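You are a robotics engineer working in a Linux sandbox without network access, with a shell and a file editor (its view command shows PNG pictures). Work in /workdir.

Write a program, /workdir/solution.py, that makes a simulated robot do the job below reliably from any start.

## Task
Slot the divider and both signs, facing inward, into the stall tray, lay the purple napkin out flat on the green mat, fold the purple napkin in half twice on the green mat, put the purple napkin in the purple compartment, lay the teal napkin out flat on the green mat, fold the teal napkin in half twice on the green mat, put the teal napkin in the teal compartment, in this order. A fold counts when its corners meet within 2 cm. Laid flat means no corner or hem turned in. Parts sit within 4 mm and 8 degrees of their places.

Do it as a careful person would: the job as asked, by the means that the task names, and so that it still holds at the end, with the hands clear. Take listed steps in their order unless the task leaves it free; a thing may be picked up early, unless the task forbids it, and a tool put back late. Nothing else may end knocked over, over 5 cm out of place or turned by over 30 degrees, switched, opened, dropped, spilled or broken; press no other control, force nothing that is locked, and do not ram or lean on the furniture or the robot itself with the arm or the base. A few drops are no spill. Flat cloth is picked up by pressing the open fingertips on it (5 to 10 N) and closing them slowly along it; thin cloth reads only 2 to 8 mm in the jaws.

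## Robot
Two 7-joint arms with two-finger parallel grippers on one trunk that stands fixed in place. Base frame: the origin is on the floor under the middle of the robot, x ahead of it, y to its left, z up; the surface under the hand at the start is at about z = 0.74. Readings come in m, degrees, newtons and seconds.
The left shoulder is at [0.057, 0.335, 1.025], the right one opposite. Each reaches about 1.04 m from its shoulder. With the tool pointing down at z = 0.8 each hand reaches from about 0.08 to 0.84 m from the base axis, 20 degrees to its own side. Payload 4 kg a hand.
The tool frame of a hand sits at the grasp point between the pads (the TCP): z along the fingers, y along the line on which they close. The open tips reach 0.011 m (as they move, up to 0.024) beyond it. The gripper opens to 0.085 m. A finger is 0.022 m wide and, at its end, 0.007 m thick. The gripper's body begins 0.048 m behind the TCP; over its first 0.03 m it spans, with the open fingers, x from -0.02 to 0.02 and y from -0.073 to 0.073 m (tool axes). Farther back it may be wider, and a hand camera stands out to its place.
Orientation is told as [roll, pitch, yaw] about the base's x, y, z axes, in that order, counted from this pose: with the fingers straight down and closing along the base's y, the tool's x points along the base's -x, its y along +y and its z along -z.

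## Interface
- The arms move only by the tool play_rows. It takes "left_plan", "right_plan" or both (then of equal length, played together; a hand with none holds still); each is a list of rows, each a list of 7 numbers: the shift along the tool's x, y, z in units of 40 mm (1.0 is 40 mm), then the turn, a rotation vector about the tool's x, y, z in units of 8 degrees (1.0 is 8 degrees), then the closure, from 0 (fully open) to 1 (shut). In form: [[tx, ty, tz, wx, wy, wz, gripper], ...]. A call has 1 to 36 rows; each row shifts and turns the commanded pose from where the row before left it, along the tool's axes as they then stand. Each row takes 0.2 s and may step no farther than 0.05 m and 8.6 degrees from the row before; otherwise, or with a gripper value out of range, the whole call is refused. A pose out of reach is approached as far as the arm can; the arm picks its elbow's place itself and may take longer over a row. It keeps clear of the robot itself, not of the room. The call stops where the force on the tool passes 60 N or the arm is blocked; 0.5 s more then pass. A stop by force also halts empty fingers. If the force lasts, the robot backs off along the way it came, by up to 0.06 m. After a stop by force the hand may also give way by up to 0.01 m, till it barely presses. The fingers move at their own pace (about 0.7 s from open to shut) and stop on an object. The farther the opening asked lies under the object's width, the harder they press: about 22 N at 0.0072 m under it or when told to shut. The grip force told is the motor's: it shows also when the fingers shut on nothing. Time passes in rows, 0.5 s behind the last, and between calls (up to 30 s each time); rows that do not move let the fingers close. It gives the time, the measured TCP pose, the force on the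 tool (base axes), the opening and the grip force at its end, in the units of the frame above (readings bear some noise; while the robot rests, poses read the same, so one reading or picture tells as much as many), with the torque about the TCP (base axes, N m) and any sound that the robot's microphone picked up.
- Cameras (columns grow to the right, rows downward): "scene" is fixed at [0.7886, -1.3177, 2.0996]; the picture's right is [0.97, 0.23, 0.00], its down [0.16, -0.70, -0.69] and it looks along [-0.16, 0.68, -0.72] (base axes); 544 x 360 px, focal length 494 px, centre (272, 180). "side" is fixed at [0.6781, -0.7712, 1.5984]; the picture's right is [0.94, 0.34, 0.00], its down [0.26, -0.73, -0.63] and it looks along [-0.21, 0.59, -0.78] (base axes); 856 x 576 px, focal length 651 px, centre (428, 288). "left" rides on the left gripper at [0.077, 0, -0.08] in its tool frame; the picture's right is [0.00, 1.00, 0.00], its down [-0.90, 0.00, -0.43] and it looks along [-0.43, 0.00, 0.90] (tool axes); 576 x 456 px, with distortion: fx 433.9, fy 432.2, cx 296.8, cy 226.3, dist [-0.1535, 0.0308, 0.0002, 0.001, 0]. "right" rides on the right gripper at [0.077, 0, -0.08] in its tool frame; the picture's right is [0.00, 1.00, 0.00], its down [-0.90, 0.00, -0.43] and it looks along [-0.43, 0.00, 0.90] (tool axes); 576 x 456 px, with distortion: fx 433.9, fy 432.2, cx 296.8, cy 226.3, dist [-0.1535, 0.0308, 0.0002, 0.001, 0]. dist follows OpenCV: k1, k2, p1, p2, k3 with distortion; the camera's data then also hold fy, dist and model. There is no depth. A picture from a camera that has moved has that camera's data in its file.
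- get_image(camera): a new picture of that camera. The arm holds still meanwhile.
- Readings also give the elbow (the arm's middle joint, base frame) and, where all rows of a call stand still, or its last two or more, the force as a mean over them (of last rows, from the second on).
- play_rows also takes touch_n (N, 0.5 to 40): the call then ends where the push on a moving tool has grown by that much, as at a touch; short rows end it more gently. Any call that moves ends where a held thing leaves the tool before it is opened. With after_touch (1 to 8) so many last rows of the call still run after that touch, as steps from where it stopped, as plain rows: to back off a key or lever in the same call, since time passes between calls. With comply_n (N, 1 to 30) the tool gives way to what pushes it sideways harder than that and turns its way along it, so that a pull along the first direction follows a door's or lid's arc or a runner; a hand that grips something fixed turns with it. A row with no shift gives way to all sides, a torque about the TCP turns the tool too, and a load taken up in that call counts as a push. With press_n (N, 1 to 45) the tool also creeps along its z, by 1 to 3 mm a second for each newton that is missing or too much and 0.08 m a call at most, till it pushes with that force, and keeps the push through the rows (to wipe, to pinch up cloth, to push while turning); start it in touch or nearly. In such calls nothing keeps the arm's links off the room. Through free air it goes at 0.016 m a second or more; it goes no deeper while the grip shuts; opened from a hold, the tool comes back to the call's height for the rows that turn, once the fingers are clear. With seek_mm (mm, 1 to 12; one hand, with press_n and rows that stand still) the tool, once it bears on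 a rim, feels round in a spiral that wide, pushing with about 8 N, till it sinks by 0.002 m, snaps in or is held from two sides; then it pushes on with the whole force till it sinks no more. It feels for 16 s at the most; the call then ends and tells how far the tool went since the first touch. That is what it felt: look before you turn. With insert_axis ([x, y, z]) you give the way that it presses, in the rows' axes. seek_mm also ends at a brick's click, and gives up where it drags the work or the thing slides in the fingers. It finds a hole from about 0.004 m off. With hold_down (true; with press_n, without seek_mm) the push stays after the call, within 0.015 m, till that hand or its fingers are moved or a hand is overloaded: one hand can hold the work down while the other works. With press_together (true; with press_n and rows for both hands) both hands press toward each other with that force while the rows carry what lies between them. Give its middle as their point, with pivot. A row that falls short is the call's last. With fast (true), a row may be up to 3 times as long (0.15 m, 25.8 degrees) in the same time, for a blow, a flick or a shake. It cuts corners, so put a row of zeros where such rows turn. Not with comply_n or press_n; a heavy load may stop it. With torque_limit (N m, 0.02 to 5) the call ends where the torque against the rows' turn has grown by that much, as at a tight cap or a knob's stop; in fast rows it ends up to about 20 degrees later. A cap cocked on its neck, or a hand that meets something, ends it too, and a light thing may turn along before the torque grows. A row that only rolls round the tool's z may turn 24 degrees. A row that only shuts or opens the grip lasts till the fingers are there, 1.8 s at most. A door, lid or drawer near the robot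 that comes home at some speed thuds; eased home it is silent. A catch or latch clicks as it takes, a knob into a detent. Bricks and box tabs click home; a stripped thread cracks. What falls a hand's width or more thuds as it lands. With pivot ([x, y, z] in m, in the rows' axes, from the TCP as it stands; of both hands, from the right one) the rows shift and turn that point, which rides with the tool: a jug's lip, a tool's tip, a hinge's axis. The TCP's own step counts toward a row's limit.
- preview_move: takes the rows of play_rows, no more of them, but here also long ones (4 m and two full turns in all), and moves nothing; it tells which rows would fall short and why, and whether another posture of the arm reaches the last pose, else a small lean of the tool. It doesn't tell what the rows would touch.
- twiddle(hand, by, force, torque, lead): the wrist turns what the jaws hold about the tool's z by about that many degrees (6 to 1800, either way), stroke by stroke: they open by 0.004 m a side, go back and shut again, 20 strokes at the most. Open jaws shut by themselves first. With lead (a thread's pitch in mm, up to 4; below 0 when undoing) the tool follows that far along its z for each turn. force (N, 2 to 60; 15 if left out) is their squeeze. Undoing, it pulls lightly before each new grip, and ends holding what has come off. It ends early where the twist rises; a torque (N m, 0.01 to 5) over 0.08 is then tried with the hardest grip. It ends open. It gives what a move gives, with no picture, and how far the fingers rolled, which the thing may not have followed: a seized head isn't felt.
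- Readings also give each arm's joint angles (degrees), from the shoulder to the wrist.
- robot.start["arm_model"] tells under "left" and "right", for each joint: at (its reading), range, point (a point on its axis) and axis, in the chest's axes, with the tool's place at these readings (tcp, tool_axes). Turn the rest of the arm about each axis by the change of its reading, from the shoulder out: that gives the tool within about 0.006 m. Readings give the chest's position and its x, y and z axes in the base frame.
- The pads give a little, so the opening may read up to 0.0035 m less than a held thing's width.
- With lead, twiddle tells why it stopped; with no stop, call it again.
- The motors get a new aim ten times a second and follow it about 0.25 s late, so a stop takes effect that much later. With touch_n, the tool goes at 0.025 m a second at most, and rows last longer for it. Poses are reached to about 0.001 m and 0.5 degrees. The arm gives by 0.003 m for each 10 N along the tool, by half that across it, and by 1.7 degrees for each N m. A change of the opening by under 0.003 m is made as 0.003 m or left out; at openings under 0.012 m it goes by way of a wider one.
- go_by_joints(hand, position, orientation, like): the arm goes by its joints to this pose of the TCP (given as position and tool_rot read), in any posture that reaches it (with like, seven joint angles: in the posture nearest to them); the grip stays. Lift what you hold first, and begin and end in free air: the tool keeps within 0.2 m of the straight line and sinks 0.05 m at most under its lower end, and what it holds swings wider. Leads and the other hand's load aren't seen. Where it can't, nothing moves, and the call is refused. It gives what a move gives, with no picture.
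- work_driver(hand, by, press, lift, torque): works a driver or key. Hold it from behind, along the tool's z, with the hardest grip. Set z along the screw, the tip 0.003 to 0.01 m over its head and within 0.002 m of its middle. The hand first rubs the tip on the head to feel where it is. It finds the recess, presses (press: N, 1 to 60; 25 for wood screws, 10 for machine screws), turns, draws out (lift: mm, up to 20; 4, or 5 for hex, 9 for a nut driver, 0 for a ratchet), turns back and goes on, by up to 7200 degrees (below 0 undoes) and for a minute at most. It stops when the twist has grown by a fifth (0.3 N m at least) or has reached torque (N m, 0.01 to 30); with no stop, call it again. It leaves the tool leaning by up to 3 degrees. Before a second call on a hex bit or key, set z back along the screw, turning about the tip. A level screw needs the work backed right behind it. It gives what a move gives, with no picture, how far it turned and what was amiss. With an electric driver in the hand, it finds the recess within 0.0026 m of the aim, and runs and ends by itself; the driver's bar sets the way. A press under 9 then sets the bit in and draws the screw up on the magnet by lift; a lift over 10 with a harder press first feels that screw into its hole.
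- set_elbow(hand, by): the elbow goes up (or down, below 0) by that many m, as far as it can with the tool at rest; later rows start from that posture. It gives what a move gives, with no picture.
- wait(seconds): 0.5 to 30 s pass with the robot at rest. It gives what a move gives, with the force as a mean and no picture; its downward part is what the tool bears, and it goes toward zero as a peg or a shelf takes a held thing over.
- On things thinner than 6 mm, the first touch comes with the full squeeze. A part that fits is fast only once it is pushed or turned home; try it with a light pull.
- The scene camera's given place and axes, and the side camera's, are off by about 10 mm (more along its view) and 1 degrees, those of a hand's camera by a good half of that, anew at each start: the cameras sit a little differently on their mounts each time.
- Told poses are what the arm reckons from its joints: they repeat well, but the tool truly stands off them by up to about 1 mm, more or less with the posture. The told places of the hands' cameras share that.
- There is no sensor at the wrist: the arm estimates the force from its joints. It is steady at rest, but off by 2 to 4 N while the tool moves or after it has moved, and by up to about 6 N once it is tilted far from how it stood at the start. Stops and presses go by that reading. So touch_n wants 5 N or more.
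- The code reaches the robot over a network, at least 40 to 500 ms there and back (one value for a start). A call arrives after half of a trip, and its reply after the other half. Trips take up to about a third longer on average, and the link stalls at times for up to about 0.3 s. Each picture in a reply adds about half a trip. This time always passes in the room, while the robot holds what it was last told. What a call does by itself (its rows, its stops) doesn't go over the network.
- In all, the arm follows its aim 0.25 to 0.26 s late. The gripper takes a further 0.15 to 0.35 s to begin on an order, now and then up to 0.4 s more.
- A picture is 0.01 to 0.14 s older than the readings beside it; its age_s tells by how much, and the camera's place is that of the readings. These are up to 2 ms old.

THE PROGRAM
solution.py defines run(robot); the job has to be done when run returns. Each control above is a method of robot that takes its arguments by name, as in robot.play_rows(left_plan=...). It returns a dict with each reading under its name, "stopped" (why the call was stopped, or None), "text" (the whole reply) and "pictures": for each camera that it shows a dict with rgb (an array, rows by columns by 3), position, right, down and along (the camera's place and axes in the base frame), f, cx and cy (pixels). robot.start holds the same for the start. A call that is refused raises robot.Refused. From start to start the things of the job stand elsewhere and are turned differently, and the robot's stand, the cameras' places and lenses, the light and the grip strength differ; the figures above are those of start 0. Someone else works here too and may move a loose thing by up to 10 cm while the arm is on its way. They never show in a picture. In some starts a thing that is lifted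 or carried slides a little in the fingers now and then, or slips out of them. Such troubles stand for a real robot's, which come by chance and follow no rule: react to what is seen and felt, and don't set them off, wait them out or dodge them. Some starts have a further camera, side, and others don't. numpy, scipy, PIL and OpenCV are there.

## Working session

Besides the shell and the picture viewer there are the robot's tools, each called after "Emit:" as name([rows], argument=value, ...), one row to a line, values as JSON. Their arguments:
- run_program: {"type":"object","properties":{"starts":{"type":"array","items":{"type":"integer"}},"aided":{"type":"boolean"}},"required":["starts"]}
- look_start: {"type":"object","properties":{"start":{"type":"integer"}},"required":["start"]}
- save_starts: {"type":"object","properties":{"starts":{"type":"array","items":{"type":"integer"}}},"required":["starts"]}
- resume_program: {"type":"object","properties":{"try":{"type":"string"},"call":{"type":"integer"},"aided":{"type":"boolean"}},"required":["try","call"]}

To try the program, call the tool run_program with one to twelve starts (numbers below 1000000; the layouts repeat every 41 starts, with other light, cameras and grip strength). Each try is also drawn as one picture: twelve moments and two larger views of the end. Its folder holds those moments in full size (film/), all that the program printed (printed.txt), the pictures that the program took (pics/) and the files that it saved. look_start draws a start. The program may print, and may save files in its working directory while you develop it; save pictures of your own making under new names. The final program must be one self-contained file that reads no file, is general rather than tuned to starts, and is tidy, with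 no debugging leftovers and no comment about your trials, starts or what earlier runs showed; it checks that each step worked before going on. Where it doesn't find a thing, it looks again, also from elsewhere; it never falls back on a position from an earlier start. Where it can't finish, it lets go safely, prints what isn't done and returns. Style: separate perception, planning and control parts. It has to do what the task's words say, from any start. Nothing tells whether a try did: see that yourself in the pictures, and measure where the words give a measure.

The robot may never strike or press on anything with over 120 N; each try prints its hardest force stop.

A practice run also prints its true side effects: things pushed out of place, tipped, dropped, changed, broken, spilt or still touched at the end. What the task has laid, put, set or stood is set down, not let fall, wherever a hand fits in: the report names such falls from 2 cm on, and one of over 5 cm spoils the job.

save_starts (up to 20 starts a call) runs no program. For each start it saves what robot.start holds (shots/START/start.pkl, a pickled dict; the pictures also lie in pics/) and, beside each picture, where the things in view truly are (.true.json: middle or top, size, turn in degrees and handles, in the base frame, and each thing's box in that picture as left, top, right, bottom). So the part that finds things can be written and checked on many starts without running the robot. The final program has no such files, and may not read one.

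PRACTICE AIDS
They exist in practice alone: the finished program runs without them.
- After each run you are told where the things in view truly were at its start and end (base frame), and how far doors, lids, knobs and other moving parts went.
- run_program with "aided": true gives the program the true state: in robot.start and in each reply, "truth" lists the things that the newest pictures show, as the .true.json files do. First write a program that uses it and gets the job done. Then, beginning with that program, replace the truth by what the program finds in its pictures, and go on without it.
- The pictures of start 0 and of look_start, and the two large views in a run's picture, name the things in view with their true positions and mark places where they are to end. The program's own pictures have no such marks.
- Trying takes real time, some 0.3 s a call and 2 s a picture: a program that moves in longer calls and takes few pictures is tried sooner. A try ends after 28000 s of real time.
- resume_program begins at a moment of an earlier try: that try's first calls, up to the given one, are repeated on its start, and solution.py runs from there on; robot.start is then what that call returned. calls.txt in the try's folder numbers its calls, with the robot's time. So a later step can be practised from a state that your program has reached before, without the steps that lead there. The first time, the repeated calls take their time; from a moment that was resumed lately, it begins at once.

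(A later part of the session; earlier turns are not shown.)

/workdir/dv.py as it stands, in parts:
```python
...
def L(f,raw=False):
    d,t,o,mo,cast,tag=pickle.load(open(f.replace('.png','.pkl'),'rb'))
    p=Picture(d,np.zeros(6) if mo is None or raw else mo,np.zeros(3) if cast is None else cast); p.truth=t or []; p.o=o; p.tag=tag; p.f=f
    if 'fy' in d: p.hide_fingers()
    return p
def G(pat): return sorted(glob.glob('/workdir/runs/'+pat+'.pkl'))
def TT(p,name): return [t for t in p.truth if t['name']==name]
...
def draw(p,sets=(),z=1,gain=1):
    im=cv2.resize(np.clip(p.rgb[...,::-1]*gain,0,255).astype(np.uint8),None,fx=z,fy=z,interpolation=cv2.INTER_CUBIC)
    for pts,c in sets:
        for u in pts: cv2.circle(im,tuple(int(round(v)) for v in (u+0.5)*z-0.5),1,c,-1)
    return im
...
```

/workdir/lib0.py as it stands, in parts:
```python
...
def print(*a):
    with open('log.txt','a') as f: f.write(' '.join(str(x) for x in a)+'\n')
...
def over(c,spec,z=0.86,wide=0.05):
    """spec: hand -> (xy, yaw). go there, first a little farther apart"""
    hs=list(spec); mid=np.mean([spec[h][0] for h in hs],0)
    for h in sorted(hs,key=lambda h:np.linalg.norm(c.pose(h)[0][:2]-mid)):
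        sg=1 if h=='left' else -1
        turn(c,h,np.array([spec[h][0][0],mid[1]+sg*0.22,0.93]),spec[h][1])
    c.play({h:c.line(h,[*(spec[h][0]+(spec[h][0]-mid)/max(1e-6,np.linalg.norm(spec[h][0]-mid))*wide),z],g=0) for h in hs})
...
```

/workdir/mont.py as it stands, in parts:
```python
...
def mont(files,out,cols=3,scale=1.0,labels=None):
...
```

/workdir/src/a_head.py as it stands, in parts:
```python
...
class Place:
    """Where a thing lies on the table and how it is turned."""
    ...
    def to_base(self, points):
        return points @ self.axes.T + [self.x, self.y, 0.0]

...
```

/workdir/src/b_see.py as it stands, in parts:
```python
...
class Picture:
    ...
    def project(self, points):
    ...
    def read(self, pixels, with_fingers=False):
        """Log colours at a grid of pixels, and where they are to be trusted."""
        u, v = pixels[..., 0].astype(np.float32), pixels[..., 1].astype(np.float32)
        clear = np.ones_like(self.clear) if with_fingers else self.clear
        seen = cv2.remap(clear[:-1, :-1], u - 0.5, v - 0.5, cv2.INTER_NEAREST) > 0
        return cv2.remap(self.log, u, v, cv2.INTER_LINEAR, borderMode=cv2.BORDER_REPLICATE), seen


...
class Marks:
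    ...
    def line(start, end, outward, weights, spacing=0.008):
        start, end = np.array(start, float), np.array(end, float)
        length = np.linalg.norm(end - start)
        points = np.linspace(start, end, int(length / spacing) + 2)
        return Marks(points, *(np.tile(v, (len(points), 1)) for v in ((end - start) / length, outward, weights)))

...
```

Emit:
run_program(starts=[43,44,45,46,47,48,49,50,51,52,53,54])

```text
start 43: the program ran to its end; ended at 494 s after 240 calls; force stops 0; side effects: none; picture: runs/035_start43/film.png
truly, at the start (base frame, m): plywood divider middle [0.656, -0.112, 0.767], turned -81.0 degrees; stall sign middle [0.606, -0.071, 0.776], turned -81.0 degrees; stall sign middle [0.62, -0.166, 0.776], turned -81.0 degrees; purple napkin middle [0.37, 0.29, 0.74], its own corners [[0.23, 0.43, 0.74], [0.23, 0.15, 0.74], [0.51, 0.15, 0.74], [0.51, 0.43, 0.74]], 100% lying open; green mat top [0.4, -0.035, 0.74], turned -90.0 degrees; purple compartment top [0.33, -0.37, 0.745], turned -90.0 degrees; teal napkin middle [0.67, 0.29, 0.74], its own corners [[0.53, 0.43, 0.74], [0.53, 0.15, 0.74], [0.81, 0.15, 0.74], [0.81, 0.43, 0.74]], 100% lying open; teal compartment top [0.521, -0.37, 0.745], turned -90.0 degrees; sign block middle [0.635, -0.115, 0.75], turned -81.0 degrees; stall tray middle [0.435, -0.37, 0.757], turned -90.0 degrees
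truly, at the end (base frame, m): plywood divider middle [0.425, -0.368, 0.767], turned -90.0 degrees; stall sign middle [0.628, -0.32, 0.79], turned -90.0 degrees; stall sign middle [0.628, -0.415, 0.79], turned -90.0 degrees; purple napkin middle [0.339, -0.377, 0.75], its own corners [[0.271, -0.322, 0.747], [0.277, -0.321, 0.745], [0.268, -0.317, 0.746], [0.276, -0.318, 0.746]], 21% lying open; green mat top [0.4, -0.035, 0.74], turned -90.0 degrees; purple compartment top [0.33, -0.367, 0.745], turned -90.0 degrees; teal napkin middle [0.525, -0.375, 0.751], its own corners [[0.456, -0.327, 0.749], [0.463, -0.327, 0.745], [0.462, -0.325, 0.756], [0.463, -0.326, 0.75]], 20% lying open; teal compartment top [0.521, -0.367, 0.745], turned -90.0 degrees; stall tray middle [0.434, -0.367, 0.757], turned -90.0 degrees

start 44: the program ran to its end; ended at 160 s after 82 calls; force stops 0; side effects: none; picture: runs/035_start44/film.png
truly, at the start (base frame, m): plywood divider middle [0.665, -0.106, 0.767], turned -82.0 degrees; stall sign middle [0.614, -0.065, 0.776], turned -82.0 degrees; stall sign middle [0.628, -0.16, 0.776], turned -82.0 degrees; purple napkin middle [0.37, 0.29, 0.74], its own corners [[0.23, 0.43, 0.74], [0.23, 0.15, 0.74], [0.51, 0.15, 0.74], [0.51, 0.43, 0.74]], 100% lying open; green mat top [0.4, -0.035, 0.74], turned -90.0 degrees; purple compartment top [0.331, -0.37, 0.745], turned -90.0 degrees; teal napkin middle [0.67, 0.29, 0.74], its own corners [[0.53, 0.43, 0.74], [0.53, 0.15, 0.74], [0.81, 0.15, 0.74], [0.81, 0.43, 0.74]], 100% lying open; teal compartment top [0.522, -0.37, 0.745], turned -90.0 degrees; sign block middle [0.643, -0.109, 0.75], turned -82.0 degrees; stall tray middle [0.435, -0.37, 0.757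], turned -90.0 degrees
truly, at the end (base frame, m): plywood divider middle [0.65, -0.156, 0.762], turned -82.0 degrees; stall sign middle [0.614, -0.065, 0.776], turned -82.0 degrees; stall sign middle [0.627, -0.16, 0.776], turned -82.0 degrees; purple napkin middle [0.37, 0.29, 0.74], its own corners [[0.23, 0.43, 0.74], [0.23, 0.15, 0.74], [0.51, 0.15, 0.74], [0.51, 0.43, 0.74]], 100% lying open; green mat top [0.4, -0.035, 0.74], turned -90.0 degrees; purple compartment top [0.331, -0.37, 0.745], turned -90.0 degrees; teal napkin middle [0.67, 0.29, 0.74], its own corners [[0.53, 0.43, 0.74], [0.53, 0.15, 0.74], [0.81, 0.15, 0.74], [0.81, 0.43, 0.74]], 100% lying open; teal compartment top [0.522, -0.37, 0.745], turned -90.0 degrees; stall tray middle [0.435, -0.37, 0.757], turned -90.0 degrees
Stopped: row 1 steps farther than a row can; nothing moved. Not done: slot the divider into the tray; slot the first sign into the tray; slot the second sign into the tray; lay the purple napkin out on the mat; fold the purple napkin in half; fold the purple napkin in half again; put the purple napkin in its compartment; lay the teal napkin out on the mat; fold the teal napkin in half; fold the teal napkin in half again; put the teal napkin in its compartment.

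start 45: the program ran to its end; ended at 516 s after 245 calls; force stops 0; side effects: none; picture: runs/035_start45/film.png
truly, at the start (base frame, m): plywood divider middle [0.662, 0.003, 0.767], turned -88.0 degrees; stall sign middle [0.617, 0.05, 0.776], turned -88.0 degrees; stall sign middle [0.619, -0.046, 0.776], turned -88.0 degrees; purple napkin middle [0.37, 0.39, 0.74], its own corners [[0.23, 0.53, 0.74], [0.23, 0.25, 0.74], [0.51, 0.25, 0.74], [0.51, 0.53, 0.74]], 100% lying open; green mat top [0.4, 0.065, 0.74], turned -90.0 degrees; purple compartment top [0.33, -0.27, 0.745], turned -90.0 degrees; teal napkin middle [0.67, 0.39, 0.74], its own corners [[0.53, 0.53, 0.74], [0.53, 0.25, 0.74], [0.81, 0.25, 0.74], [0.81, 0.53, 0.74]], 100% lying open; teal compartment top [0.521, -0.27, 0.745], turned -90.0 degrees; stall tray middle [0.435, -0.27, 0.757], turned -90.0 degrees
truly, at the end (base frame, m): plywood divider middle [0.426, -0.269, 0.767], turned -90.0 degrees; stall sign middle [0.629, -0.221, 0.79], turned -90.0 degrees; stall sign middle [0.629, -0.317, 0.79], turned -90.0 degrees; purple napkin middle [0.34, -0.278, 0.75], its own corners [[0.272, -0.225, 0.747], [0.275, -0.218, 0.745], [0.268, -0.219, 0.746], [0.275, -0.221, 0.746]], 21% lying open; green mat top [0.4, 0.065, 0.74], turned -90.0 degrees; purple compartment top [0.33, -0.268, 0.745], turned -90.0 degrees; teal napkin middle [0.532, -0.276, 0.751], its own corners [[0.469, -0.225, 0.746], [0.481, -0.233, 0.749], [0.466, -0.22, 0.75], [0.469, -0.226, 0.746]], 20% lying open; teal compartment top [0.521, -0.268, 0.745], turned -90.0 degrees; stall tray middle [0.435, -0.268, 0.757], turned -90.0 degrees

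start 46: the program ran to its end; ended at 165 s after 110 calls; force stops 0; side effects: none; picture: runs/035_start46/film.png
truly, at the start (base frame, m): plywood divider middle [0.711, -0.045, 0.767], turned -85.0 degrees; stall sign middle [0.663, -0.001, 0.776], turned -85.0 degrees; stall sign middle [0.671, -0.097, 0.776], turned -85.0 degrees; purple napkin middle [0.42, 0.34, 0.74], its own corners [[0.28, 0.48, 0.74], [0.28, 0.2, 0.74], [0.56, 0.2, 0.74], [0.56, 0.48, 0.74]], 100% lying open; green mat top [0.45, 0.015, 0.74], turned -90.0 degrees; purple compartment top [0.381, -0.32, 0.745], turned -90.0 degrees; teal napkin middle [0.72, 0.34, 0.74], its own corners [[0.58, 0.48, 0.74], [0.58, 0.2, 0.74], [0.86, 0.2, 0.74], [0.86, 0.48, 0.74]], 100% lying open; teal compartment top [0.572, -0.32, 0.745], turned -90.0 degrees; sign block middle [0.689, -0.047, 0.75], turned -85.0 degrees; stall tray middle [0.485, -0.32, 0.757], turned -90.0 degrees
truly, at the end (base frame, m): plywood divider middle [0.475, -0.318, 0.767], turned -90.0 degrees; stall sign middle [0.678, -0.27, 0.79], turned -90.0 degrees; stall sign middle [0.678, -0.366, 0.79], turned -90.0 degrees; purple napkin middle [0.438, -0.001, 0.74], its own corners [[0.298, 0.139, 0.74], [0.298, -0.141, 0.74], [0.578, -0.141, 0.74], [0.578, 0.139, 0.74]], 100% lying open; green mat top [0.45, 0.015, 0.74], turned -90.0 degrees; purple compartment top [0.38, -0.318, 0.745], turned -90.0 degrees; teal napkin middle [0.72, 0.34, 0.74], its own corners [[0.58, 0.48, 0.74], [0.58, 0.2, 0.74], [0.86, 0.2, 0.74], [0.86, 0.48, 0.74]], 100% lying open; teal compartment top [0.571, -0.318, 0.745], turned -90.0 degrees; stall tray middle [0.485, -0.318, 0.757], turned -90.0 degrees
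Stopped: the purple napkin does not lie flat. Not done: lay the purple napkin out on the mat; fold the purple napkin in half; fold the purple napkin in half again; put the purple napkin in its compartment; lay the teal napkin out on the mat; fold the teal napkin in half; fold the teal napkin in half again; put the teal napkin in its compartment.

start 47: the program ran to its end; ended at 527 s after 244 calls; force stops 0; side effects: none; picture: runs/035_start47/film.png
truly, at the start (base frame, m): plywood divider middle [0.662, -0.104, 0.767], turned -91.0 degrees; stall sign middle [0.619, -0.055, 0.776], turned -91.0 degrees; stall sign middle [0.617, -0.151, 0.776], turned -91.0 degrees; purple napkin middle [0.37, 0.29, 0.74], its own corners [[0.23, 0.43, 0.74], [0.23, 0.15, 0.74], [0.51, 0.15, 0.74], [0.51, 0.43, 0.74]], 100% lying open; green mat top [0.4, -0.035, 0.74], turned -90.0 degrees; purple compartment top [0.33, -0.37, 0.745], turned -90.0 degrees; teal napkin middle [0.67, 0.29, 0.74], its own corners [[0.53, 0.43, 0.74], [0.53, 0.15, 0.74], [0.81, 0.15, 0.74], [0.81, 0.43, 0.74]], 100% lying open; teal compartment top [0.521, -0.37, 0.745], turned -90.0 degrees; sign block middle [0.64, -0.104, 0.75], turned -91.0 degrees; stall tray middle [0.435, -0.37, 0.757], turned -90.0 degrees
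truly, at the end (base frame, m): plywood divider middle [0.425, -0.37, 0.767], turned -90.0 degrees; stall sign middle [0.628, -0.321, 0.79], turned -90.0 degrees; stall sign middle [0.629, -0.417, 0.79], turned -90.0 degrees; purple napkin middle [0.339, -0.377, 0.75], its own corners [[0.279, -0.326, 0.745], [0.285, -0.326, 0.756], [0.28, -0.324, 0.75], [0.28, -0.326, 0.75]], 21% lying open; green mat top [0.4, -0.035, 0.74], turned -90.0 degrees; purple compartment top [0.33, -0.369, 0.745], turned -90.0 degrees; teal napkin middle [0.533, -0.384, 0.751], its own corners [[0.465, -0.334, 0.747], [0.463, -0.336, 0.745], [0.461, -0.328, 0.746], [0.479, -0.328, 0.751]], 21% lying open; teal compartment top [0.521, -0.369, 0.745], turned -90.0 degrees; stall tray middle [0.434, -0.369, 0.757], turned -90.0 degrees
Stopped: the teal napkin does not lie folded in half. Not done: put the teal napkin in its compartment.

start 48: the program ran to its end; ended at 528 s after 247 calls; force stops 0; side effects: none; picture: runs/035_start48/film.png
truly, at the start (base frame, m): plywood divider middle [0.657, -0.095, 0.767], turned -82.0 degrees; stall sign middle [0.607, -0.054, 0.776], turned -82.0 degrees; stall sign middle [0.62, -0.149, 0.776], turned -82.0 degrees; purple napkin middle [0.37, 0.29, 0.74], its own corners [[0.23, 0.43, 0.74], [0.23, 0.15, 0.74], [0.51, 0.15, 0.74], [0.51, 0.43, 0.74]], 100% lying open; green mat top [0.4, -0.035, 0.74], turned -90.0 degrees; purple compartment top [0.331, -0.37, 0.745], turned -90.0 degrees; teal napkin middle [0.67, 0.29, 0.74], its own corners [[0.53, 0.43, 0.74], [0.53, 0.15, 0.74], [0.81, 0.15, 0.74], [0.81, 0.43, 0.74]], 100% lying open; teal compartment top [0.522, -0.37, 0.745], turned -90.0 degrees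; sign block middle [0.635, -0.098, 0.75], turned -82.0 degrees; stall tray middle [0.435, -0.37, 0.757], turned -90.0 degrees
truly, at the end (base frame, m): plywood divider middle [0.424, -0.369, 0.767], turned -90.0 degrees; stall sign middle [0.627, -0.32, 0.79], turned -90.0 degrees; stall sign middle [0.628, -0.416, 0.79], turned -90.0 degrees; purple napkin middle [0.333, -0.378, 0.751], its own corners [[0.269, -0.331, 0.748], [0.272, -0.331, 0.745], [0.269, -0.323, 0.747], [0.269, -0.329, 0.75]], 21% lying open; green mat top [0.4, -0.035, 0.74], turned -90.0 degrees; purple compartment top [0.329, -0.369, 0.745], turned -90.0 degrees; teal napkin middle [0.531, -0.38, 0.749], its own corners [[0.462, -0.323, 0.747], [0.456, -0.332, 0.745], [0.457, -0.325, 0.746], [0.463, -0.324, 0.746]], 22% lying open; teal compartment top [0.52, -0.368, 0.745], turned -90.0 degrees; stall tray middle [0.434, -0.369, 0.757], turned -90.0 degrees

start 49: the program ran to its end; ended at 478 s after 267 calls; force stops 0; side effects: none; picture: runs/035_start49/film.png
truly, at the start (base frame, m): plywood divider middle [0.715, -0.056, 0.767], turned -96.0 degrees; stall sign middle [0.676, -0.004, 0.776], turned -96.0 degrees; stall sign middle [0.666, -0.099, 0.776], turned -96.0 degrees; purple napkin middle [0.42, 0.34, 0.74], its own corners [[0.28, 0.48, 0.74], [0.28, 0.2, 0.74], [0.56, 0.2, 0.74], [0.56, 0.48, 0.74]], 100% lying open; green mat top [0.45, 0.015, 0.74], turned -90.0 degrees; purple compartment top [0.38, -0.32, 0.745], turned -90.0 degrees; teal napkin middle [0.72, 0.34, 0.74], its own corners [[0.58, 0.48, 0.74], [0.58, 0.2, 0.74], [0.86, 0.2, 0.74], [0.86, 0.48, 0.74]], 100% lying open; teal compartment top [0.571, -0.32, 0.745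], turned -90.0 degrees; stall tray middle [0.485, -0.32, 0.757], turned -90.0 degrees; sign block middle [0.693, -0.054, 0.75], turned -96.0 degrees
truly, at the end (base frame, m): plywood divider middle [0.475, -0.317, 0.767], turned -90.0 degrees; stall sign middle [0.678, -0.269, 0.79], turned -90.0 degrees; stall sign middle [0.678, -0.365, 0.79], turned -90.0 degrees; purple napkin middle [0.384, -0.323, 0.751], its own corners [[0.322, -0.279, 0.745], [0.328, -0.275, 0.746], [0.316, -0.27, 0.752], [0.32, -0.271, 0.75]], 21% lying open; green mat top [0.45, 0.015, 0.74], turned -90.0 degrees; purple compartment top [0.379, -0.316, 0.745], turned -90.0 degrees; teal napkin middle [0.575, -0.325, 0.751], its own corners [[0.506, -0.277, 0.756], [0.516, -0.272, 0.745], [0.51, -0.269, 0.752], [0.515, -0.271, 0.753]], 20% lying open; teal compartment top [0.57, -0.317, 0.745], turned -90.0 degrees; stall tray middle [0.484, -0.317, 0.757], turned -90.0 degrees

start 50: the program ran to its end; ended at 517 s after 252 calls; force stops 0; side effects: none; picture: runs/035_start50/film.png
truly, at the start (base frame, m): plywood divider middle [0.713, -0.058, 0.767], turned -89.0 degrees; stall sign middle [0.669, -0.01, 0.776], turned -89.0 degrees; stall sign middle [0.67, -0.106, 0.776], turned -89.0 degrees; purple napkin middle [0.42, 0.34, 0.74], its own corners [[0.28, 0.48, 0.74], [0.28, 0.2, 0.74], [0.56, 0.2, 0.74], [0.56, 0.48, 0.74]], 100% lying open; green mat top [0.45, 0.015, 0.74], turned -90.0 degrees; purple compartment top [0.381, -0.32, 0.745], turned -90.0 degrees; teal napkin middle [0.72, 0.34, 0.74], its own corners [[0.58, 0.48, 0.74], [0.58, 0.2, 0.74], [0.86, 0.2, 0.74], [0.86, 0.48, 0.74]], 100% lying open; teal compartment top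 [0.572, -0.32, 0.745], turned -90.0 degrees; sign block middle [0.691, -0.058, 0.75], turned -89.0 degrees; stall tray middle [0.485, -0.32, 0.757], turned -90.0 degrees
truly, at the end (base frame, m): plywood divider middle [0.474, -0.317, 0.767], turned -90.0 degrees; stall sign middle [0.677, -0.268, 0.79], turned -90.0 degrees; stall sign middle [0.677, -0.364, 0.79], turned -90.0 degrees; purple napkin middle [0.386, -0.323, 0.75], its own corners [[0.329, -0.266, 0.758], [0.326, -0.274, 0.745], [0.324, -0.263, 0.755], [0.331, -0.268, 0.747]], 20% lying open; green mat top [0.45, 0.015, 0.74], turned -90.0 degrees; purple compartment top [0.379, -0.316, 0.745], turned -90.0 degrees; teal napkin middle [0.58, -0.322, 0.749], its own corners [[0.516, -0.271, 0.751], [0.518, -0.271, 0.745], [0.513, -0.263, 0.754], [0.517, -0.272, 0.75]], 20% lying open; teal compartment top [0.57, -0.316, 0.745], turned -90.0 degrees; stall tray middle [0.483, -0.316, 0.757], turned -90.0 degrees

start 51: the program ran to its end; ended at 496 s after 253 calls; force stops 0; side effects: none; picture: runs/035_start51/film.png
truly, at the start (base frame, m): plywood divider middle [0.712, -0.178, 0.767], turned -104.0 degrees; stall sign middle [0.68, -0.121, 0.776], turned -104.0 degrees; stall sign middle [0.658, -0.214, 0.776], turned -104.0 degrees; purple napkin middle [0.42, 0.24, 0.74], its own corners [[0.28, 0.38, 0.74], [0.28, 0.1, 0.74], [0.56, 0.1, 0.74], [0.56, 0.38, 0.74]], 100% lying open; green mat top [0.45, -0.085, 0.74], turned -90.0 degrees; purple compartment top [0.381, -0.42, 0.745], turned -90.0 degrees; teal napkin middle [0.72, 0.24, 0.74], its own corners [[0.58, 0.38, 0.74], [0.58, 0.1, 0.74], [0.86, 0.1, 0.74], [0.86, 0.38, 0.74]], 100% lying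 open; teal compartment top [0.572, -0.42, 0.745], turned -90.0 degrees; stall tray middle [0.485, -0.42, 0.757], turned -90.0 degrees; sign block middle [0.69, -0.173, 0.75], turned -104.0 degrees
truly, at the end (base frame, m): plywood divider middle [0.476, -0.418, 0.767], turned -90.0 degrees; stall sign middle [0.679, -0.37, 0.79], turned -90.0 degrees; stall sign middle [0.679, -0.466, 0.79], turned -90.0 degrees; purple napkin middle [0.389, -0.422, 0.752], its own corners [[0.327, -0.367, 0.746], [0.333, -0.374, 0.745], [0.327, -0.368, 0.746], [0.329, -0.371, 0.747]], 20% lying open; green mat top [0.45, -0.085, 0.74], turned -90.0 degrees; purple compartment top [0.38, -0.417, 0.745], turned -90.0 degrees; teal napkin middle [0.581, -0.425, 0.751], its own corners [[0.513, -0.377, 0.748], [0.524, -0.371, 0.745], [0.508, -0.371, 0.746], [0.515, -0.376, 0.75]], 21% lying open; teal compartment top [0.571, -0.418, 0.745], turned -90.0 degrees; stall tray middle [0.485, -0.417, 0.757], turned -90.0 degrees

start 52: the program ran to its end; ended at 492 s after 262 calls; force stops 0; side effects: none; picture: runs/035_start52/film.png
truly, at the start (base frame, m): plywood divider middle [0.658, -0.113, 0.767], turned -85.0 degrees; stall sign middle [0.61, -0.069, 0.776], turned -85.0 degrees; stall sign middle [0.619, -0.165, 0.776], turned -85.0 degrees; purple napkin middle [0.385, 0.296, 0.74], its own corners [[0.247, 0.438, 0.74], [0.243, 0.158, 0.74], [0.523, 0.154, 0.74], [0.527, 0.434, 0.74]], 100% lying open; green mat top [0.4, -0.035, 0.74], turned -90.0 degrees; purple compartment top [0.33, -0.37, 0.745], turned -90.0 degrees; teal napkin middle [0.67, 0.29, 0.74], its own corners [[0.53, 0.43, 0.74], [0.53, 0.15, 0.74], [0.81, 0.15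, 0.74], [0.81, 0.43, 0.74]], 100% lying open; teal compartment top [0.521, -0.37, 0.745], turned -90.0 degrees; sign block middle [0.636, -0.115, 0.75], turned -85.0 degrees; stall tray middle [0.435, -0.37, 0.757], turned -90.0 degrees
truly, at the end (base frame, m): plywood divider middle [0.423, -0.369, 0.767], turned -90.0 degrees; stall sign middle [0.625, -0.32, 0.79], turned -90.0 degrees; stall sign middle [0.626, -0.416, 0.79], turned -90.0 degrees; purple napkin middle [0.338, -0.377, 0.749], its own corners [[0.267, -0.329, 0.755], [0.275, -0.321, 0.745], [0.262, -0.322, 0.749], [0.278, -0.317, 0.745]], 22% lying open; green mat top [0.4, -0.035, 0.74], turned -90.0 degrees; purple compartment top [0.327, -0.368, 0.745], turned -90.0 degrees; teal napkin middle [0.528, -0.378, 0.75], its own corners [[0.462, -0.324, 0.747], [0.47, -0.335, 0.746], [0.461, -0.32, 0.749], [0.469, -0.319, 0.756]], 22% lying open; teal compartment top [0.518, -0.368, 0.745], turned -90.0 degrees; stall tray middle [0.432, -0.368, 0.757], turned -90.0 degrees

start 53: the program ran to its end; ended at 504 s after 270 calls; force stops 0; side effects: none; picture: runs/035_start53/film.png
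truly, at the start (base frame, m): plywood divider middle [0.657, -0.117, 0.767], turned -96.0 degrees; stall sign middle [0.618, -0.065, 0.776], turned -96.0 degrees; stall sign middle [0.608, -0.16, 0.776], turned -96.0 degrees; purple napkin middle [0.37, 0.29, 0.74], its own corners [[0.23, 0.43, 0.74], [0.23, 0.15, 0.74], [0.51, 0.15, 0.74], [0.51, 0.43, 0.74]], 100% lying open; green mat top [0.4, -0.035, 0.74], turned -90.0 degrees; purple compartment top [0.331, -0.37, 0.745], turned -90.0 degrees; teal napkin middle [0.67, 0.29, 0.74], its own corners [[0.53, 0.43, 0.74], [0.53, 0.15, 0.74], [0.81, 0.15, 0.74], [0.81, 0.43, 0.74]], 100% lying open; teal compartment top [0.522, -0.37, 0.745], turned -90.0 degrees; sign block middle [0.635, -0.114, 0.75], turned -96.0 degrees; stall tray middle [0.435, -0.37, 0.757], turned -90.0 degrees
truly, at the end (base frame, m): plywood divider middle [0.425, -0.366, 0.767], turned -90.0 degrees; stall sign middle [0.628, -0.317, 0.79], turned -90.0 degrees; stall sign middle [0.628, -0.413, 0.79], turned -90.0 degrees; purple napkin middle [0.342, -0.368, 0.751], its own corners [[0.282, -0.32, 0.745], [0.306, -0.326, 0.745], [0.279, -0.317, 0.748], [0.283, -0.316, 0.746]], 20% lying open; purple compartment top [0.33, -0.366, 0.745], turned -90.0 degrees; teal napkin middle [0.532, -0.375, 0.751], its own corners [[0.469, -0.321, 0.752], [0.476, -0.324, 0.745], [0.467, -0.321, 0.745], [0.468, -0.321, 0.748]], 21% lying open; teal compartment top [0.521, -0.366, 0.745], turned -90.0 degrees; stall tray middle [0.434, -0.366, 0.757], turned -90.0 degrees

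start 54: the program ran to its end; ended at 593 s after 264 calls; force stops 0; side effects: none; picture: runs/035_start54/film.png
truly, at the start (base frame, m): plywood divider middle [0.667, -0.008, 0.767], turned -96.0 degrees; stall sign middle [0.628, 0.044, 0.776], turned -96.0 degrees; stall sign middle [0.619, -0.051, 0.776], turned -96.0 degrees; purple napkin middle [0.37, 0.39, 0.74], its own corners [[0.23, 0.53, 0.74], [0.23, 0.25, 0.74], [0.51, 0.25, 0.74], [0.51, 0.53, 0.74]], 100% lying open; green mat top [0.4, 0.065, 0.74], turned -90.0 degrees; purple compartment top [0.331, -0.27, 0.745], turned -90.0 degrees; teal napkin middle [0.67, 0.39, 0.74], its own corners [[0.53, 0.53, 0.74], [0.53, 0.25, 0.74], [0.81, 0.25, 0.74], [0.81, 0.53, 0.74]], 100% lying open; teal compartment top [0.522, -0.27, 0.745], turned -90.0 degrees; stall tray middle [0.435, -0.27, 0.757], turned -90.0 degrees; sign block middle [0.645, -0.006, 0.75], turned -96.0 degrees
truly, at the end (base frame, m): plywood divider middle [0.426, -0.27, 0.767], turned -90.0 degrees; stall sign middle [0.628, -0.22, 0.79], turned -90.0 degrees; stall sign middle [0.629, -0.317, 0.79], turned -90.0 degrees; purple napkin middle [0.34, -0.279, 0.751], its own corners [[0.277, -0.225, 0.759], [0.278, -0.236, 0.745], [0.273, -0.223, 0.751], [0.276, -0.231, 0.749]], 20% lying open; green mat top [0.4, 0.065, 0.74], turned -90.0 degrees; purple compartment top [0.33, -0.27, 0.745], turned -90.0 degrees; teal napkin middle [0.528, -0.278, 0.75], its own corners [[0.464, -0.232, 0.746], [0.463, -0.231, 0.746], [0.463, -0.224, 0.751], [0.464, -0.232, 0.746]], 19% lying open; teal compartment top [0.521, -0.269, 0.745], turned -90.0 degrees; stall tray middle [0.435, -0.269, 0.757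], turned -90.0 degrees
```

```bash
cd /workdir && cp solution.py good_035.py && ls runs/035_start43 runs/035_start43/pics | head -30; for r in runs/035*; do echo $r $(cat $r/printed.txt); done
```

```text
runs/035_start43:
calls.txt
film
film.png
pics
printed.txt
solution.py

runs/035_start43/pics:
000_left.json
000_left.png
000_right.json
000_right.png
000_scene.json
000_scene.png
000_side.json
000_side.png
001_scene.json
001_scene.png
007_left.json
007_left.png
010_left.json
010_left.png
012_left.json
012_left.png
014_left.json
014_left.png
017_left.json
017_left.png
019_left.json
runs/035_start43
runs/035_start44 Stopped: row 1 steps farther than a row can; nothing moved. Not done: slot the divider into the tray; slot the first sign into the tray; slot the second sign into the tray; lay the purple napkin out on the mat; fold the purple napkin in half; fold the purple napkin in half again; put the purple napkin in its compartment; lay the teal napkin out on the mat; fold the teal napkin in half; fold the teal napkin in half again; put the teal napkin in its compartment.
runs/035_start45
runs/035_start46 Stopped: the purple napkin does not lie flat. Not done: lay the purple napkin out on the mat; fold the purple napkin in half; fold the purple napkin in half again; put the purple napkin in its compartment; lay the teal napkin out on the mat; fold the teal napkin in half; fold the teal napkin in half again; put the teal napkin in its compartment.
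runs/035_start47 Stopped: the teal napkin does not lie folded in half. Not done: put the teal napkin in its compartment.
runs/035_start48
runs/035_start49
runs/035_start50
runs/035_start51
runs/035_start52
runs/035_start53
runs/035_start54
```

```bash
cd /workdir
python stat1.py 025 026 029 031 032 033 | sed -n '/stow adds/,$p'; tail -32 runs/035_start44/calls.txt | tr '\n' ';'; ls runs/035_start44/pics | grep png | tail -14 | tr '\n' ' '; ls runs/035_start46/pics | grep png | tail -3; ls runs/035_start47/pics | grep png | tail -3;  ls runs/035_start53/pics | grep png | tr '\n' ' '; cat mont.py
```

```text
stow adds
025pur [-4. -8.  4.  6. -5. -3.] [ 6. 10.  4.  5.  8. 10.] 16>42 17>28 20>28 4>13 24>39 15>10 17>20 6>12 8>12
025tea [-2. -6.  2.  3. -4. -4.] [4. 2. 2. 3. 2. 2.] 10>13 9>39 6>10 9>14 13>11 16>39 6>9 19>21 9>14 9>10 20>18
026a [-3. -3.  2.  2. -4. -2.] [3. 2. 2. 2. 2. 3.] 7>7 15>17 11>16 22>16 9>6 15>8 20>12 13>15
026b [-1. -4.  2.  1. -1. -1.] [3. 2. 2. 2. 2. 2.] 12>6 6>5 23>27 10>8 8>13 22>19 9>8 24>26
026c [-10. -13.   5.   7.  -6.  -4.] [3. 3. 4. 3. 4. 3.] 18>9 7>12 9>25 15>11 11>26
029b [-6. -9.  4.  5. -3. -3.] [6. 5. 5. 5. 6. 4.] 20>28 21>23 14>19 13>13 7>18 22>16 8>31 12>7 13>10 6>12 16>13 8>8 13>18 11>13 7>11 16>24
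031c [ 7. 14.  3. -1.  2.  6.] [12.  5.  6.  3.  5.  3.] 24>31 17>17 15>27 11>22
031l [ -7. -10.   5.   8.  -5.  -2.] [6. 4. 1. 3. 3. 3.] 12>33 12>21 12>18 20>29
031m [-10. -11.   6.   6.  -4.   0.] [2. 6. 4. 4. 1. 7.] 16>87 19>65 23>33 19>34
032l [-10. -15.  10.  10.  -6.  -2.] [4. 0. 0. 0. 0. 0.] 9>21 17>47 11>19
032n [-17. -12.   5.   6. -10.  -6.] [8. 8. 2. 4. 3. 5.] 19>32 9>23 16>24 16>37 25>33
032o [-14. -17.   2.   6. -12.  -9.] [4. 2. 4. 2. 0. 3.] 13>23 8>22
033b [-3. -6.  5.  7. -2.  0.] [4. 3. 4. 5. 3. 4.] 8>10 14>26 11>16 8>26 25>27 7>10 9>49 14>16 7>44 17>23 7>14 13>27 8>20 7>10 9>13 19>22 16>21 24>30 7>17 9>7 16>11
50 98.9 s get_image;51 102.1 s play_rows;52 102.5 s get_image;53 103.0 s get_image;54 103.8 s get_image;55 106.5 s play_rows;56 106.8 s get_image;57 109.3 s play_rows;58 109.6 s get_image;59 112.3 s play_rows;60 112.5 s get_image;61 115.8 s play_rows;62 116.1 s get_image;63 119.0 s play_rows;64 119.3 s get_image;65 123.3 s play_rows;66 126.6 s play_rows;67 126.9 s get_image;68 130.3 s play_rows;69 134.0 s play_rows;70 134.3 s get_image;71 138.3 s play_rows;72 140.5 s play_rows;73 140.8 s get_image;74 143.3 s play_rows;75 146.9 s play_rows;76 147.4 s get_image;77 151.3 s play_rows;78 154.2 s play_rows;79 154.5 s get_image;80 157.7 s play_rows;81 160.0 s play_rows;063_right.png 065_right.png 066_scene.png 067_side.png 069_right.png 072_right.png 074_right.png 077_right.png 079_right.png 083_left.png 087_right.png 091_left.png 095_right.png 098_left.png 122_left.png
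125_left.png
132_left.png
272_right.png
274_right.png
284_right.png
000_left.png 000_right.png 000_scene.png 000_side.png 001_scene.png 007_left.png 010_left.png 012_left.png 015_left.png 017_left.png 021_right.png 024_right.png 026_right.png 029_right.png 031_right.png 032_scene.png 035_right.png 036_scene.png 037_side.png 039_right.png 042_right.png 044_right.png 047_right.png 058_right.png 070_right.png 072_right.png 075_right.png 077_right.png 088_right.png 095_right.png 097_right.png 100_right.png 102_right.png 112_right.png 119_right.png 120_scene.png 123_left.png 126_left.png 133_left.png 135_left.png 138_right.png 140_left.png 141_right.png 154_right.png 157_right.png 173_right.png 183_right.png 185_right.png 187_right.png 190_right.png 200_right.png 209_right.png 218_right.png 219_scene.png 222_left.png 224_left.png 231_left.png 233_left.png 240_left.png 242_left.png 244_right.png 246_left.png 247_right.png 259_right.png 261_right.png 277_right.png 286_right.png 288_right.png 290_right.png 292_right.png 302_right.png 310_right.png import sys,cv2,numpy as np
def mont(files,out,cols=3,scale=1.0,labels=None):
    ims=[cv2.imread(f) if isinstance(f,str) else f for f in files]
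    h=max(i.shape[0] for i in ims); w=max(i.shape[1] for i in ims)
    h=int(h*scale); w=int(w*scale)
    rows=(len(ims)+cols-1)//cols
    M=np.zeros((rows*h,cols*w,3),np.uint8)
    for k,i in enumerate(ims):
        s=min(h/i.shape[0],w/i.shape[1])
        j=cv2.resize(i,(int(i.shape[1]*s),int(i.shape[0]*s)),interpolation=cv2.INTER_AREA if s<1 else cv2.INTER_CUBIC)
        lab=labels[k] if labels else (files[k][-28:] if isinstance(files[k],str) else str(k))
        cv2.putText(j,lab,(3,14),0,0.45,(0,0,0),3);cv2.putText(j,lab,(3,14),0,0.45,(0,255,255),1)
        r,c=divmod(k,cols); M[r*h:r*h+j.shape[0],c*w:c*w+j.shape[1]]=j
    cv2.imwrite(out,M)
if __name__=='__main__':
    mont(sys.argv[4:],sys.argv[1],int(sys.argv[2]),float(sys.argv[3]))
```

```bash
cd /workdir && P=runs/035_start; python mont.py v/a.png 4 0.7 ${P}44/pics/065_right.png ${P}44/pics/063_right.png ${P}46/pics/132_left.png ${P}47/pics/284_right.png ${P}53/pics/173_right.png ${P}53/pics/183_right.png ${P}53/pics/200_right.png ${P}53/pics/218_right.png; ls ${P}44/pics | grep png | tr '\n' ' '; cat ${P}46/pics/132_left.json | head -c 900
```

```text
000_left.png 000_right.png 000_scene.png 000_side.png 001_scene.png 007_left.png 010_left.png 012_left.png 015_left.png 017_left.png 021_right.png 024_right.png 026_right.png 029_right.png 031_right.png 032_scene.png 035_right.png 036_scene.png 038_right.png 041_right.png 043_right.png 046_right.png 063_right.png 065_right.png 066_scene.png 067_side.png 069_right.png 072_right.png 074_right.png 077_right.png 079_right.png 083_left.png 087_right.png 091_left.png 095_right.png 098_left.png {"position": [0.4403, 0.1295, 1.1399], "right": [1.0, -0.0033, -0.0034], "down": [-0.0015, -0.9018, 0.4321], "along": [-0.0045, -0.4321, -0.9018], "f": 433.9, "cx": 296.8, "cy":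 226.3, "fy": 432.2, "dist": [-0.1535, 0.0308, 0.0002, 0.001, 0], "model": "radial", "age_s": 0.087}
```

View /workdir/v/a.png

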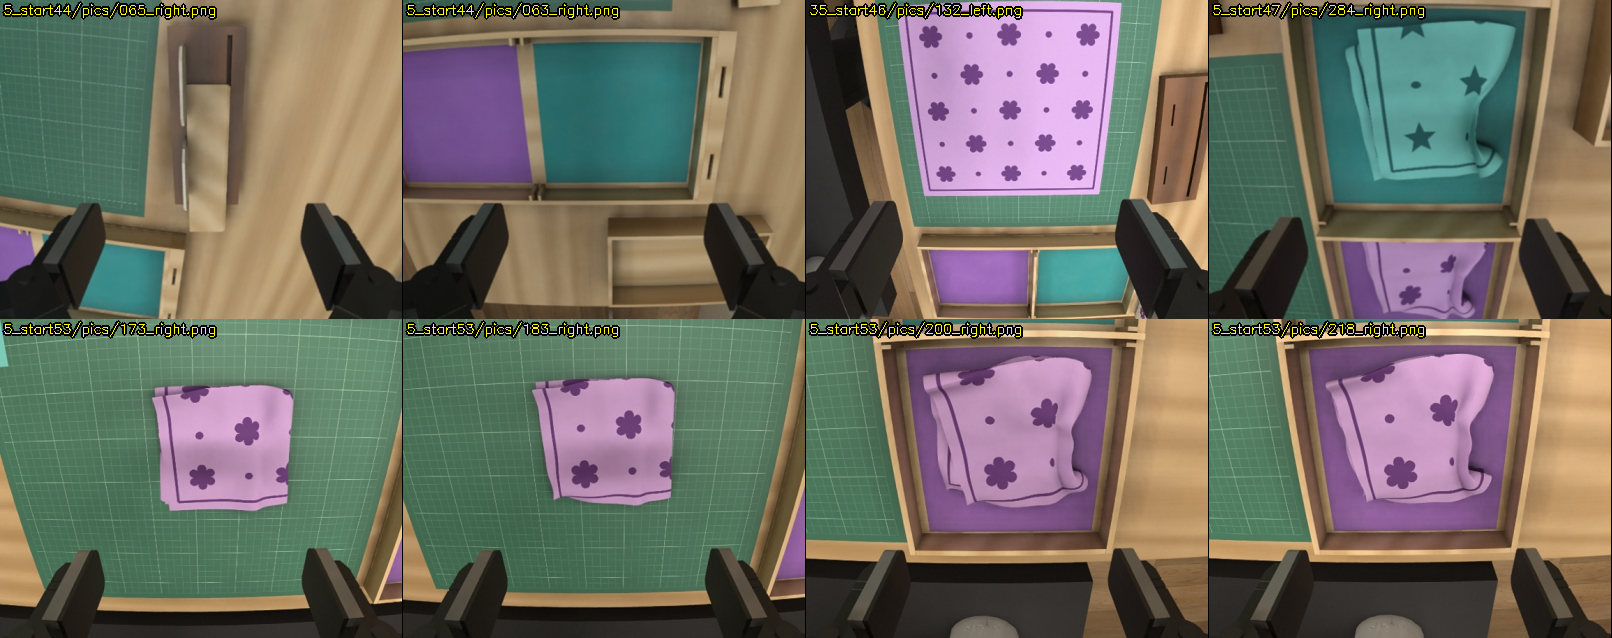

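```bash
cd /workdir
cat > t_s.py <<'E'
from dv import *
fs=G('024_start3/*ri_*'); print([os.path.basename(f)[:12] for f in fs][8:30])
ims=[]
for f in G('024_start1/*ri_look_at_packet')[:1]+G('034_start1/*ri_look_on_mat')[:1]+G('034_start5/*le_pinch_middle_line')[:1]+G('034_start5/*le_look_at_napkin')[1:2]:
    p=L(f)
    for t in TT(p,'stall sign')[:1]:
        pl=Place(*t['centre'][:2],t['yaw']+90); y,z=np.meshgrid(np.arange(0.05,-0.05,-0.00025),np.arange(0.07,-0.005,-0.00025))
        pts=pl.to_base(np.stack([0*y,y,z+t['foot_top_z'][0]],-1)); log,_=p.read(p.project(pts)); im=np.clip(np.exp(log[...,::-1])-15,0,255).astype(np.uint8)
        for k in range(0,400,40): cv2.line(im,(k,0),(k,6),(0,0,255)); cv2.line(im,(0,k),(6,k),(0,0,255))
        ims.append(im); print(t)
ims+=[draw(L(f)) for f in fs[-4:]]
mont(ims,'v/a.png',4,0.7)
E
python t_s.py; tail -12 runs/024_start3/log.txt
```

```text
['034_ri_locat', '036_ri_take.', '045_ri_hover', '055_ri_locat', '057_ri_locat', '059_ri_locat', '061_ri_take.']
{'name': 'stall sign', 'centre': [0.63, -0.321, 0.79], 'size': [0.072, 0.002, 0.06], 'yaw': -90.0, 'tilt': 0, 'foot_top_z': [0.76, 0.82]}
{'name': 'stall sign', 'centre': [0.643, -0.079, 0.776], 'size': [0.072, 0.002, 0.06], 'yaw': -115.0, 'tilt': 0, 'foot_top_z': [0.746, 0.806]}
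{'name': 'stall sign', 'centre': [0.663, -0.002, 0.776], 'size': [0.072, 0.002, 0.06], 'yaw': -85.0, 'tilt': 0, 'foot_top_z': [0.746, 0.806]}
{'name': 'stall sign', 'centre': [0.663, -0.002, 0.776], 'size': [0.072, 0.002, 0.06], 'yaw': -85.0, 'tilt': 0, 'foot_top_z': [0.746, 0.806]}
[ 74]    fit_block 034_ri [-0.3  1.3  0.4] 
[ 89]    over right 0 [-0.  1. -1.] tilt 4
[ 91]    lower to 772 short 0.7 [0.6, 0.4, 0.2]
[ 94]    lower to 763 short 1.7 [-0.1, -6.1, 2.3]
[ 97]    lower to 740 short 4.5 [-1.0, 0.9, 2.5]
[102]    fit_tray 055_ri [-1.3  0.9  0.2] 
[102]    divider_rise 055_ri [1.8 1. ]
[102] SEAT divider [-0.  0.  0.] -90.0 0
[104]    fit_tray 057_ri [-1.5  1.   0.1] 
[108]    fit_block 059_ri [-0.3  1.3  0.4] 
[120]    stop 68 stopped in row 5 (right hand): the held thing left the tool; the comma
[126] END real 150
```

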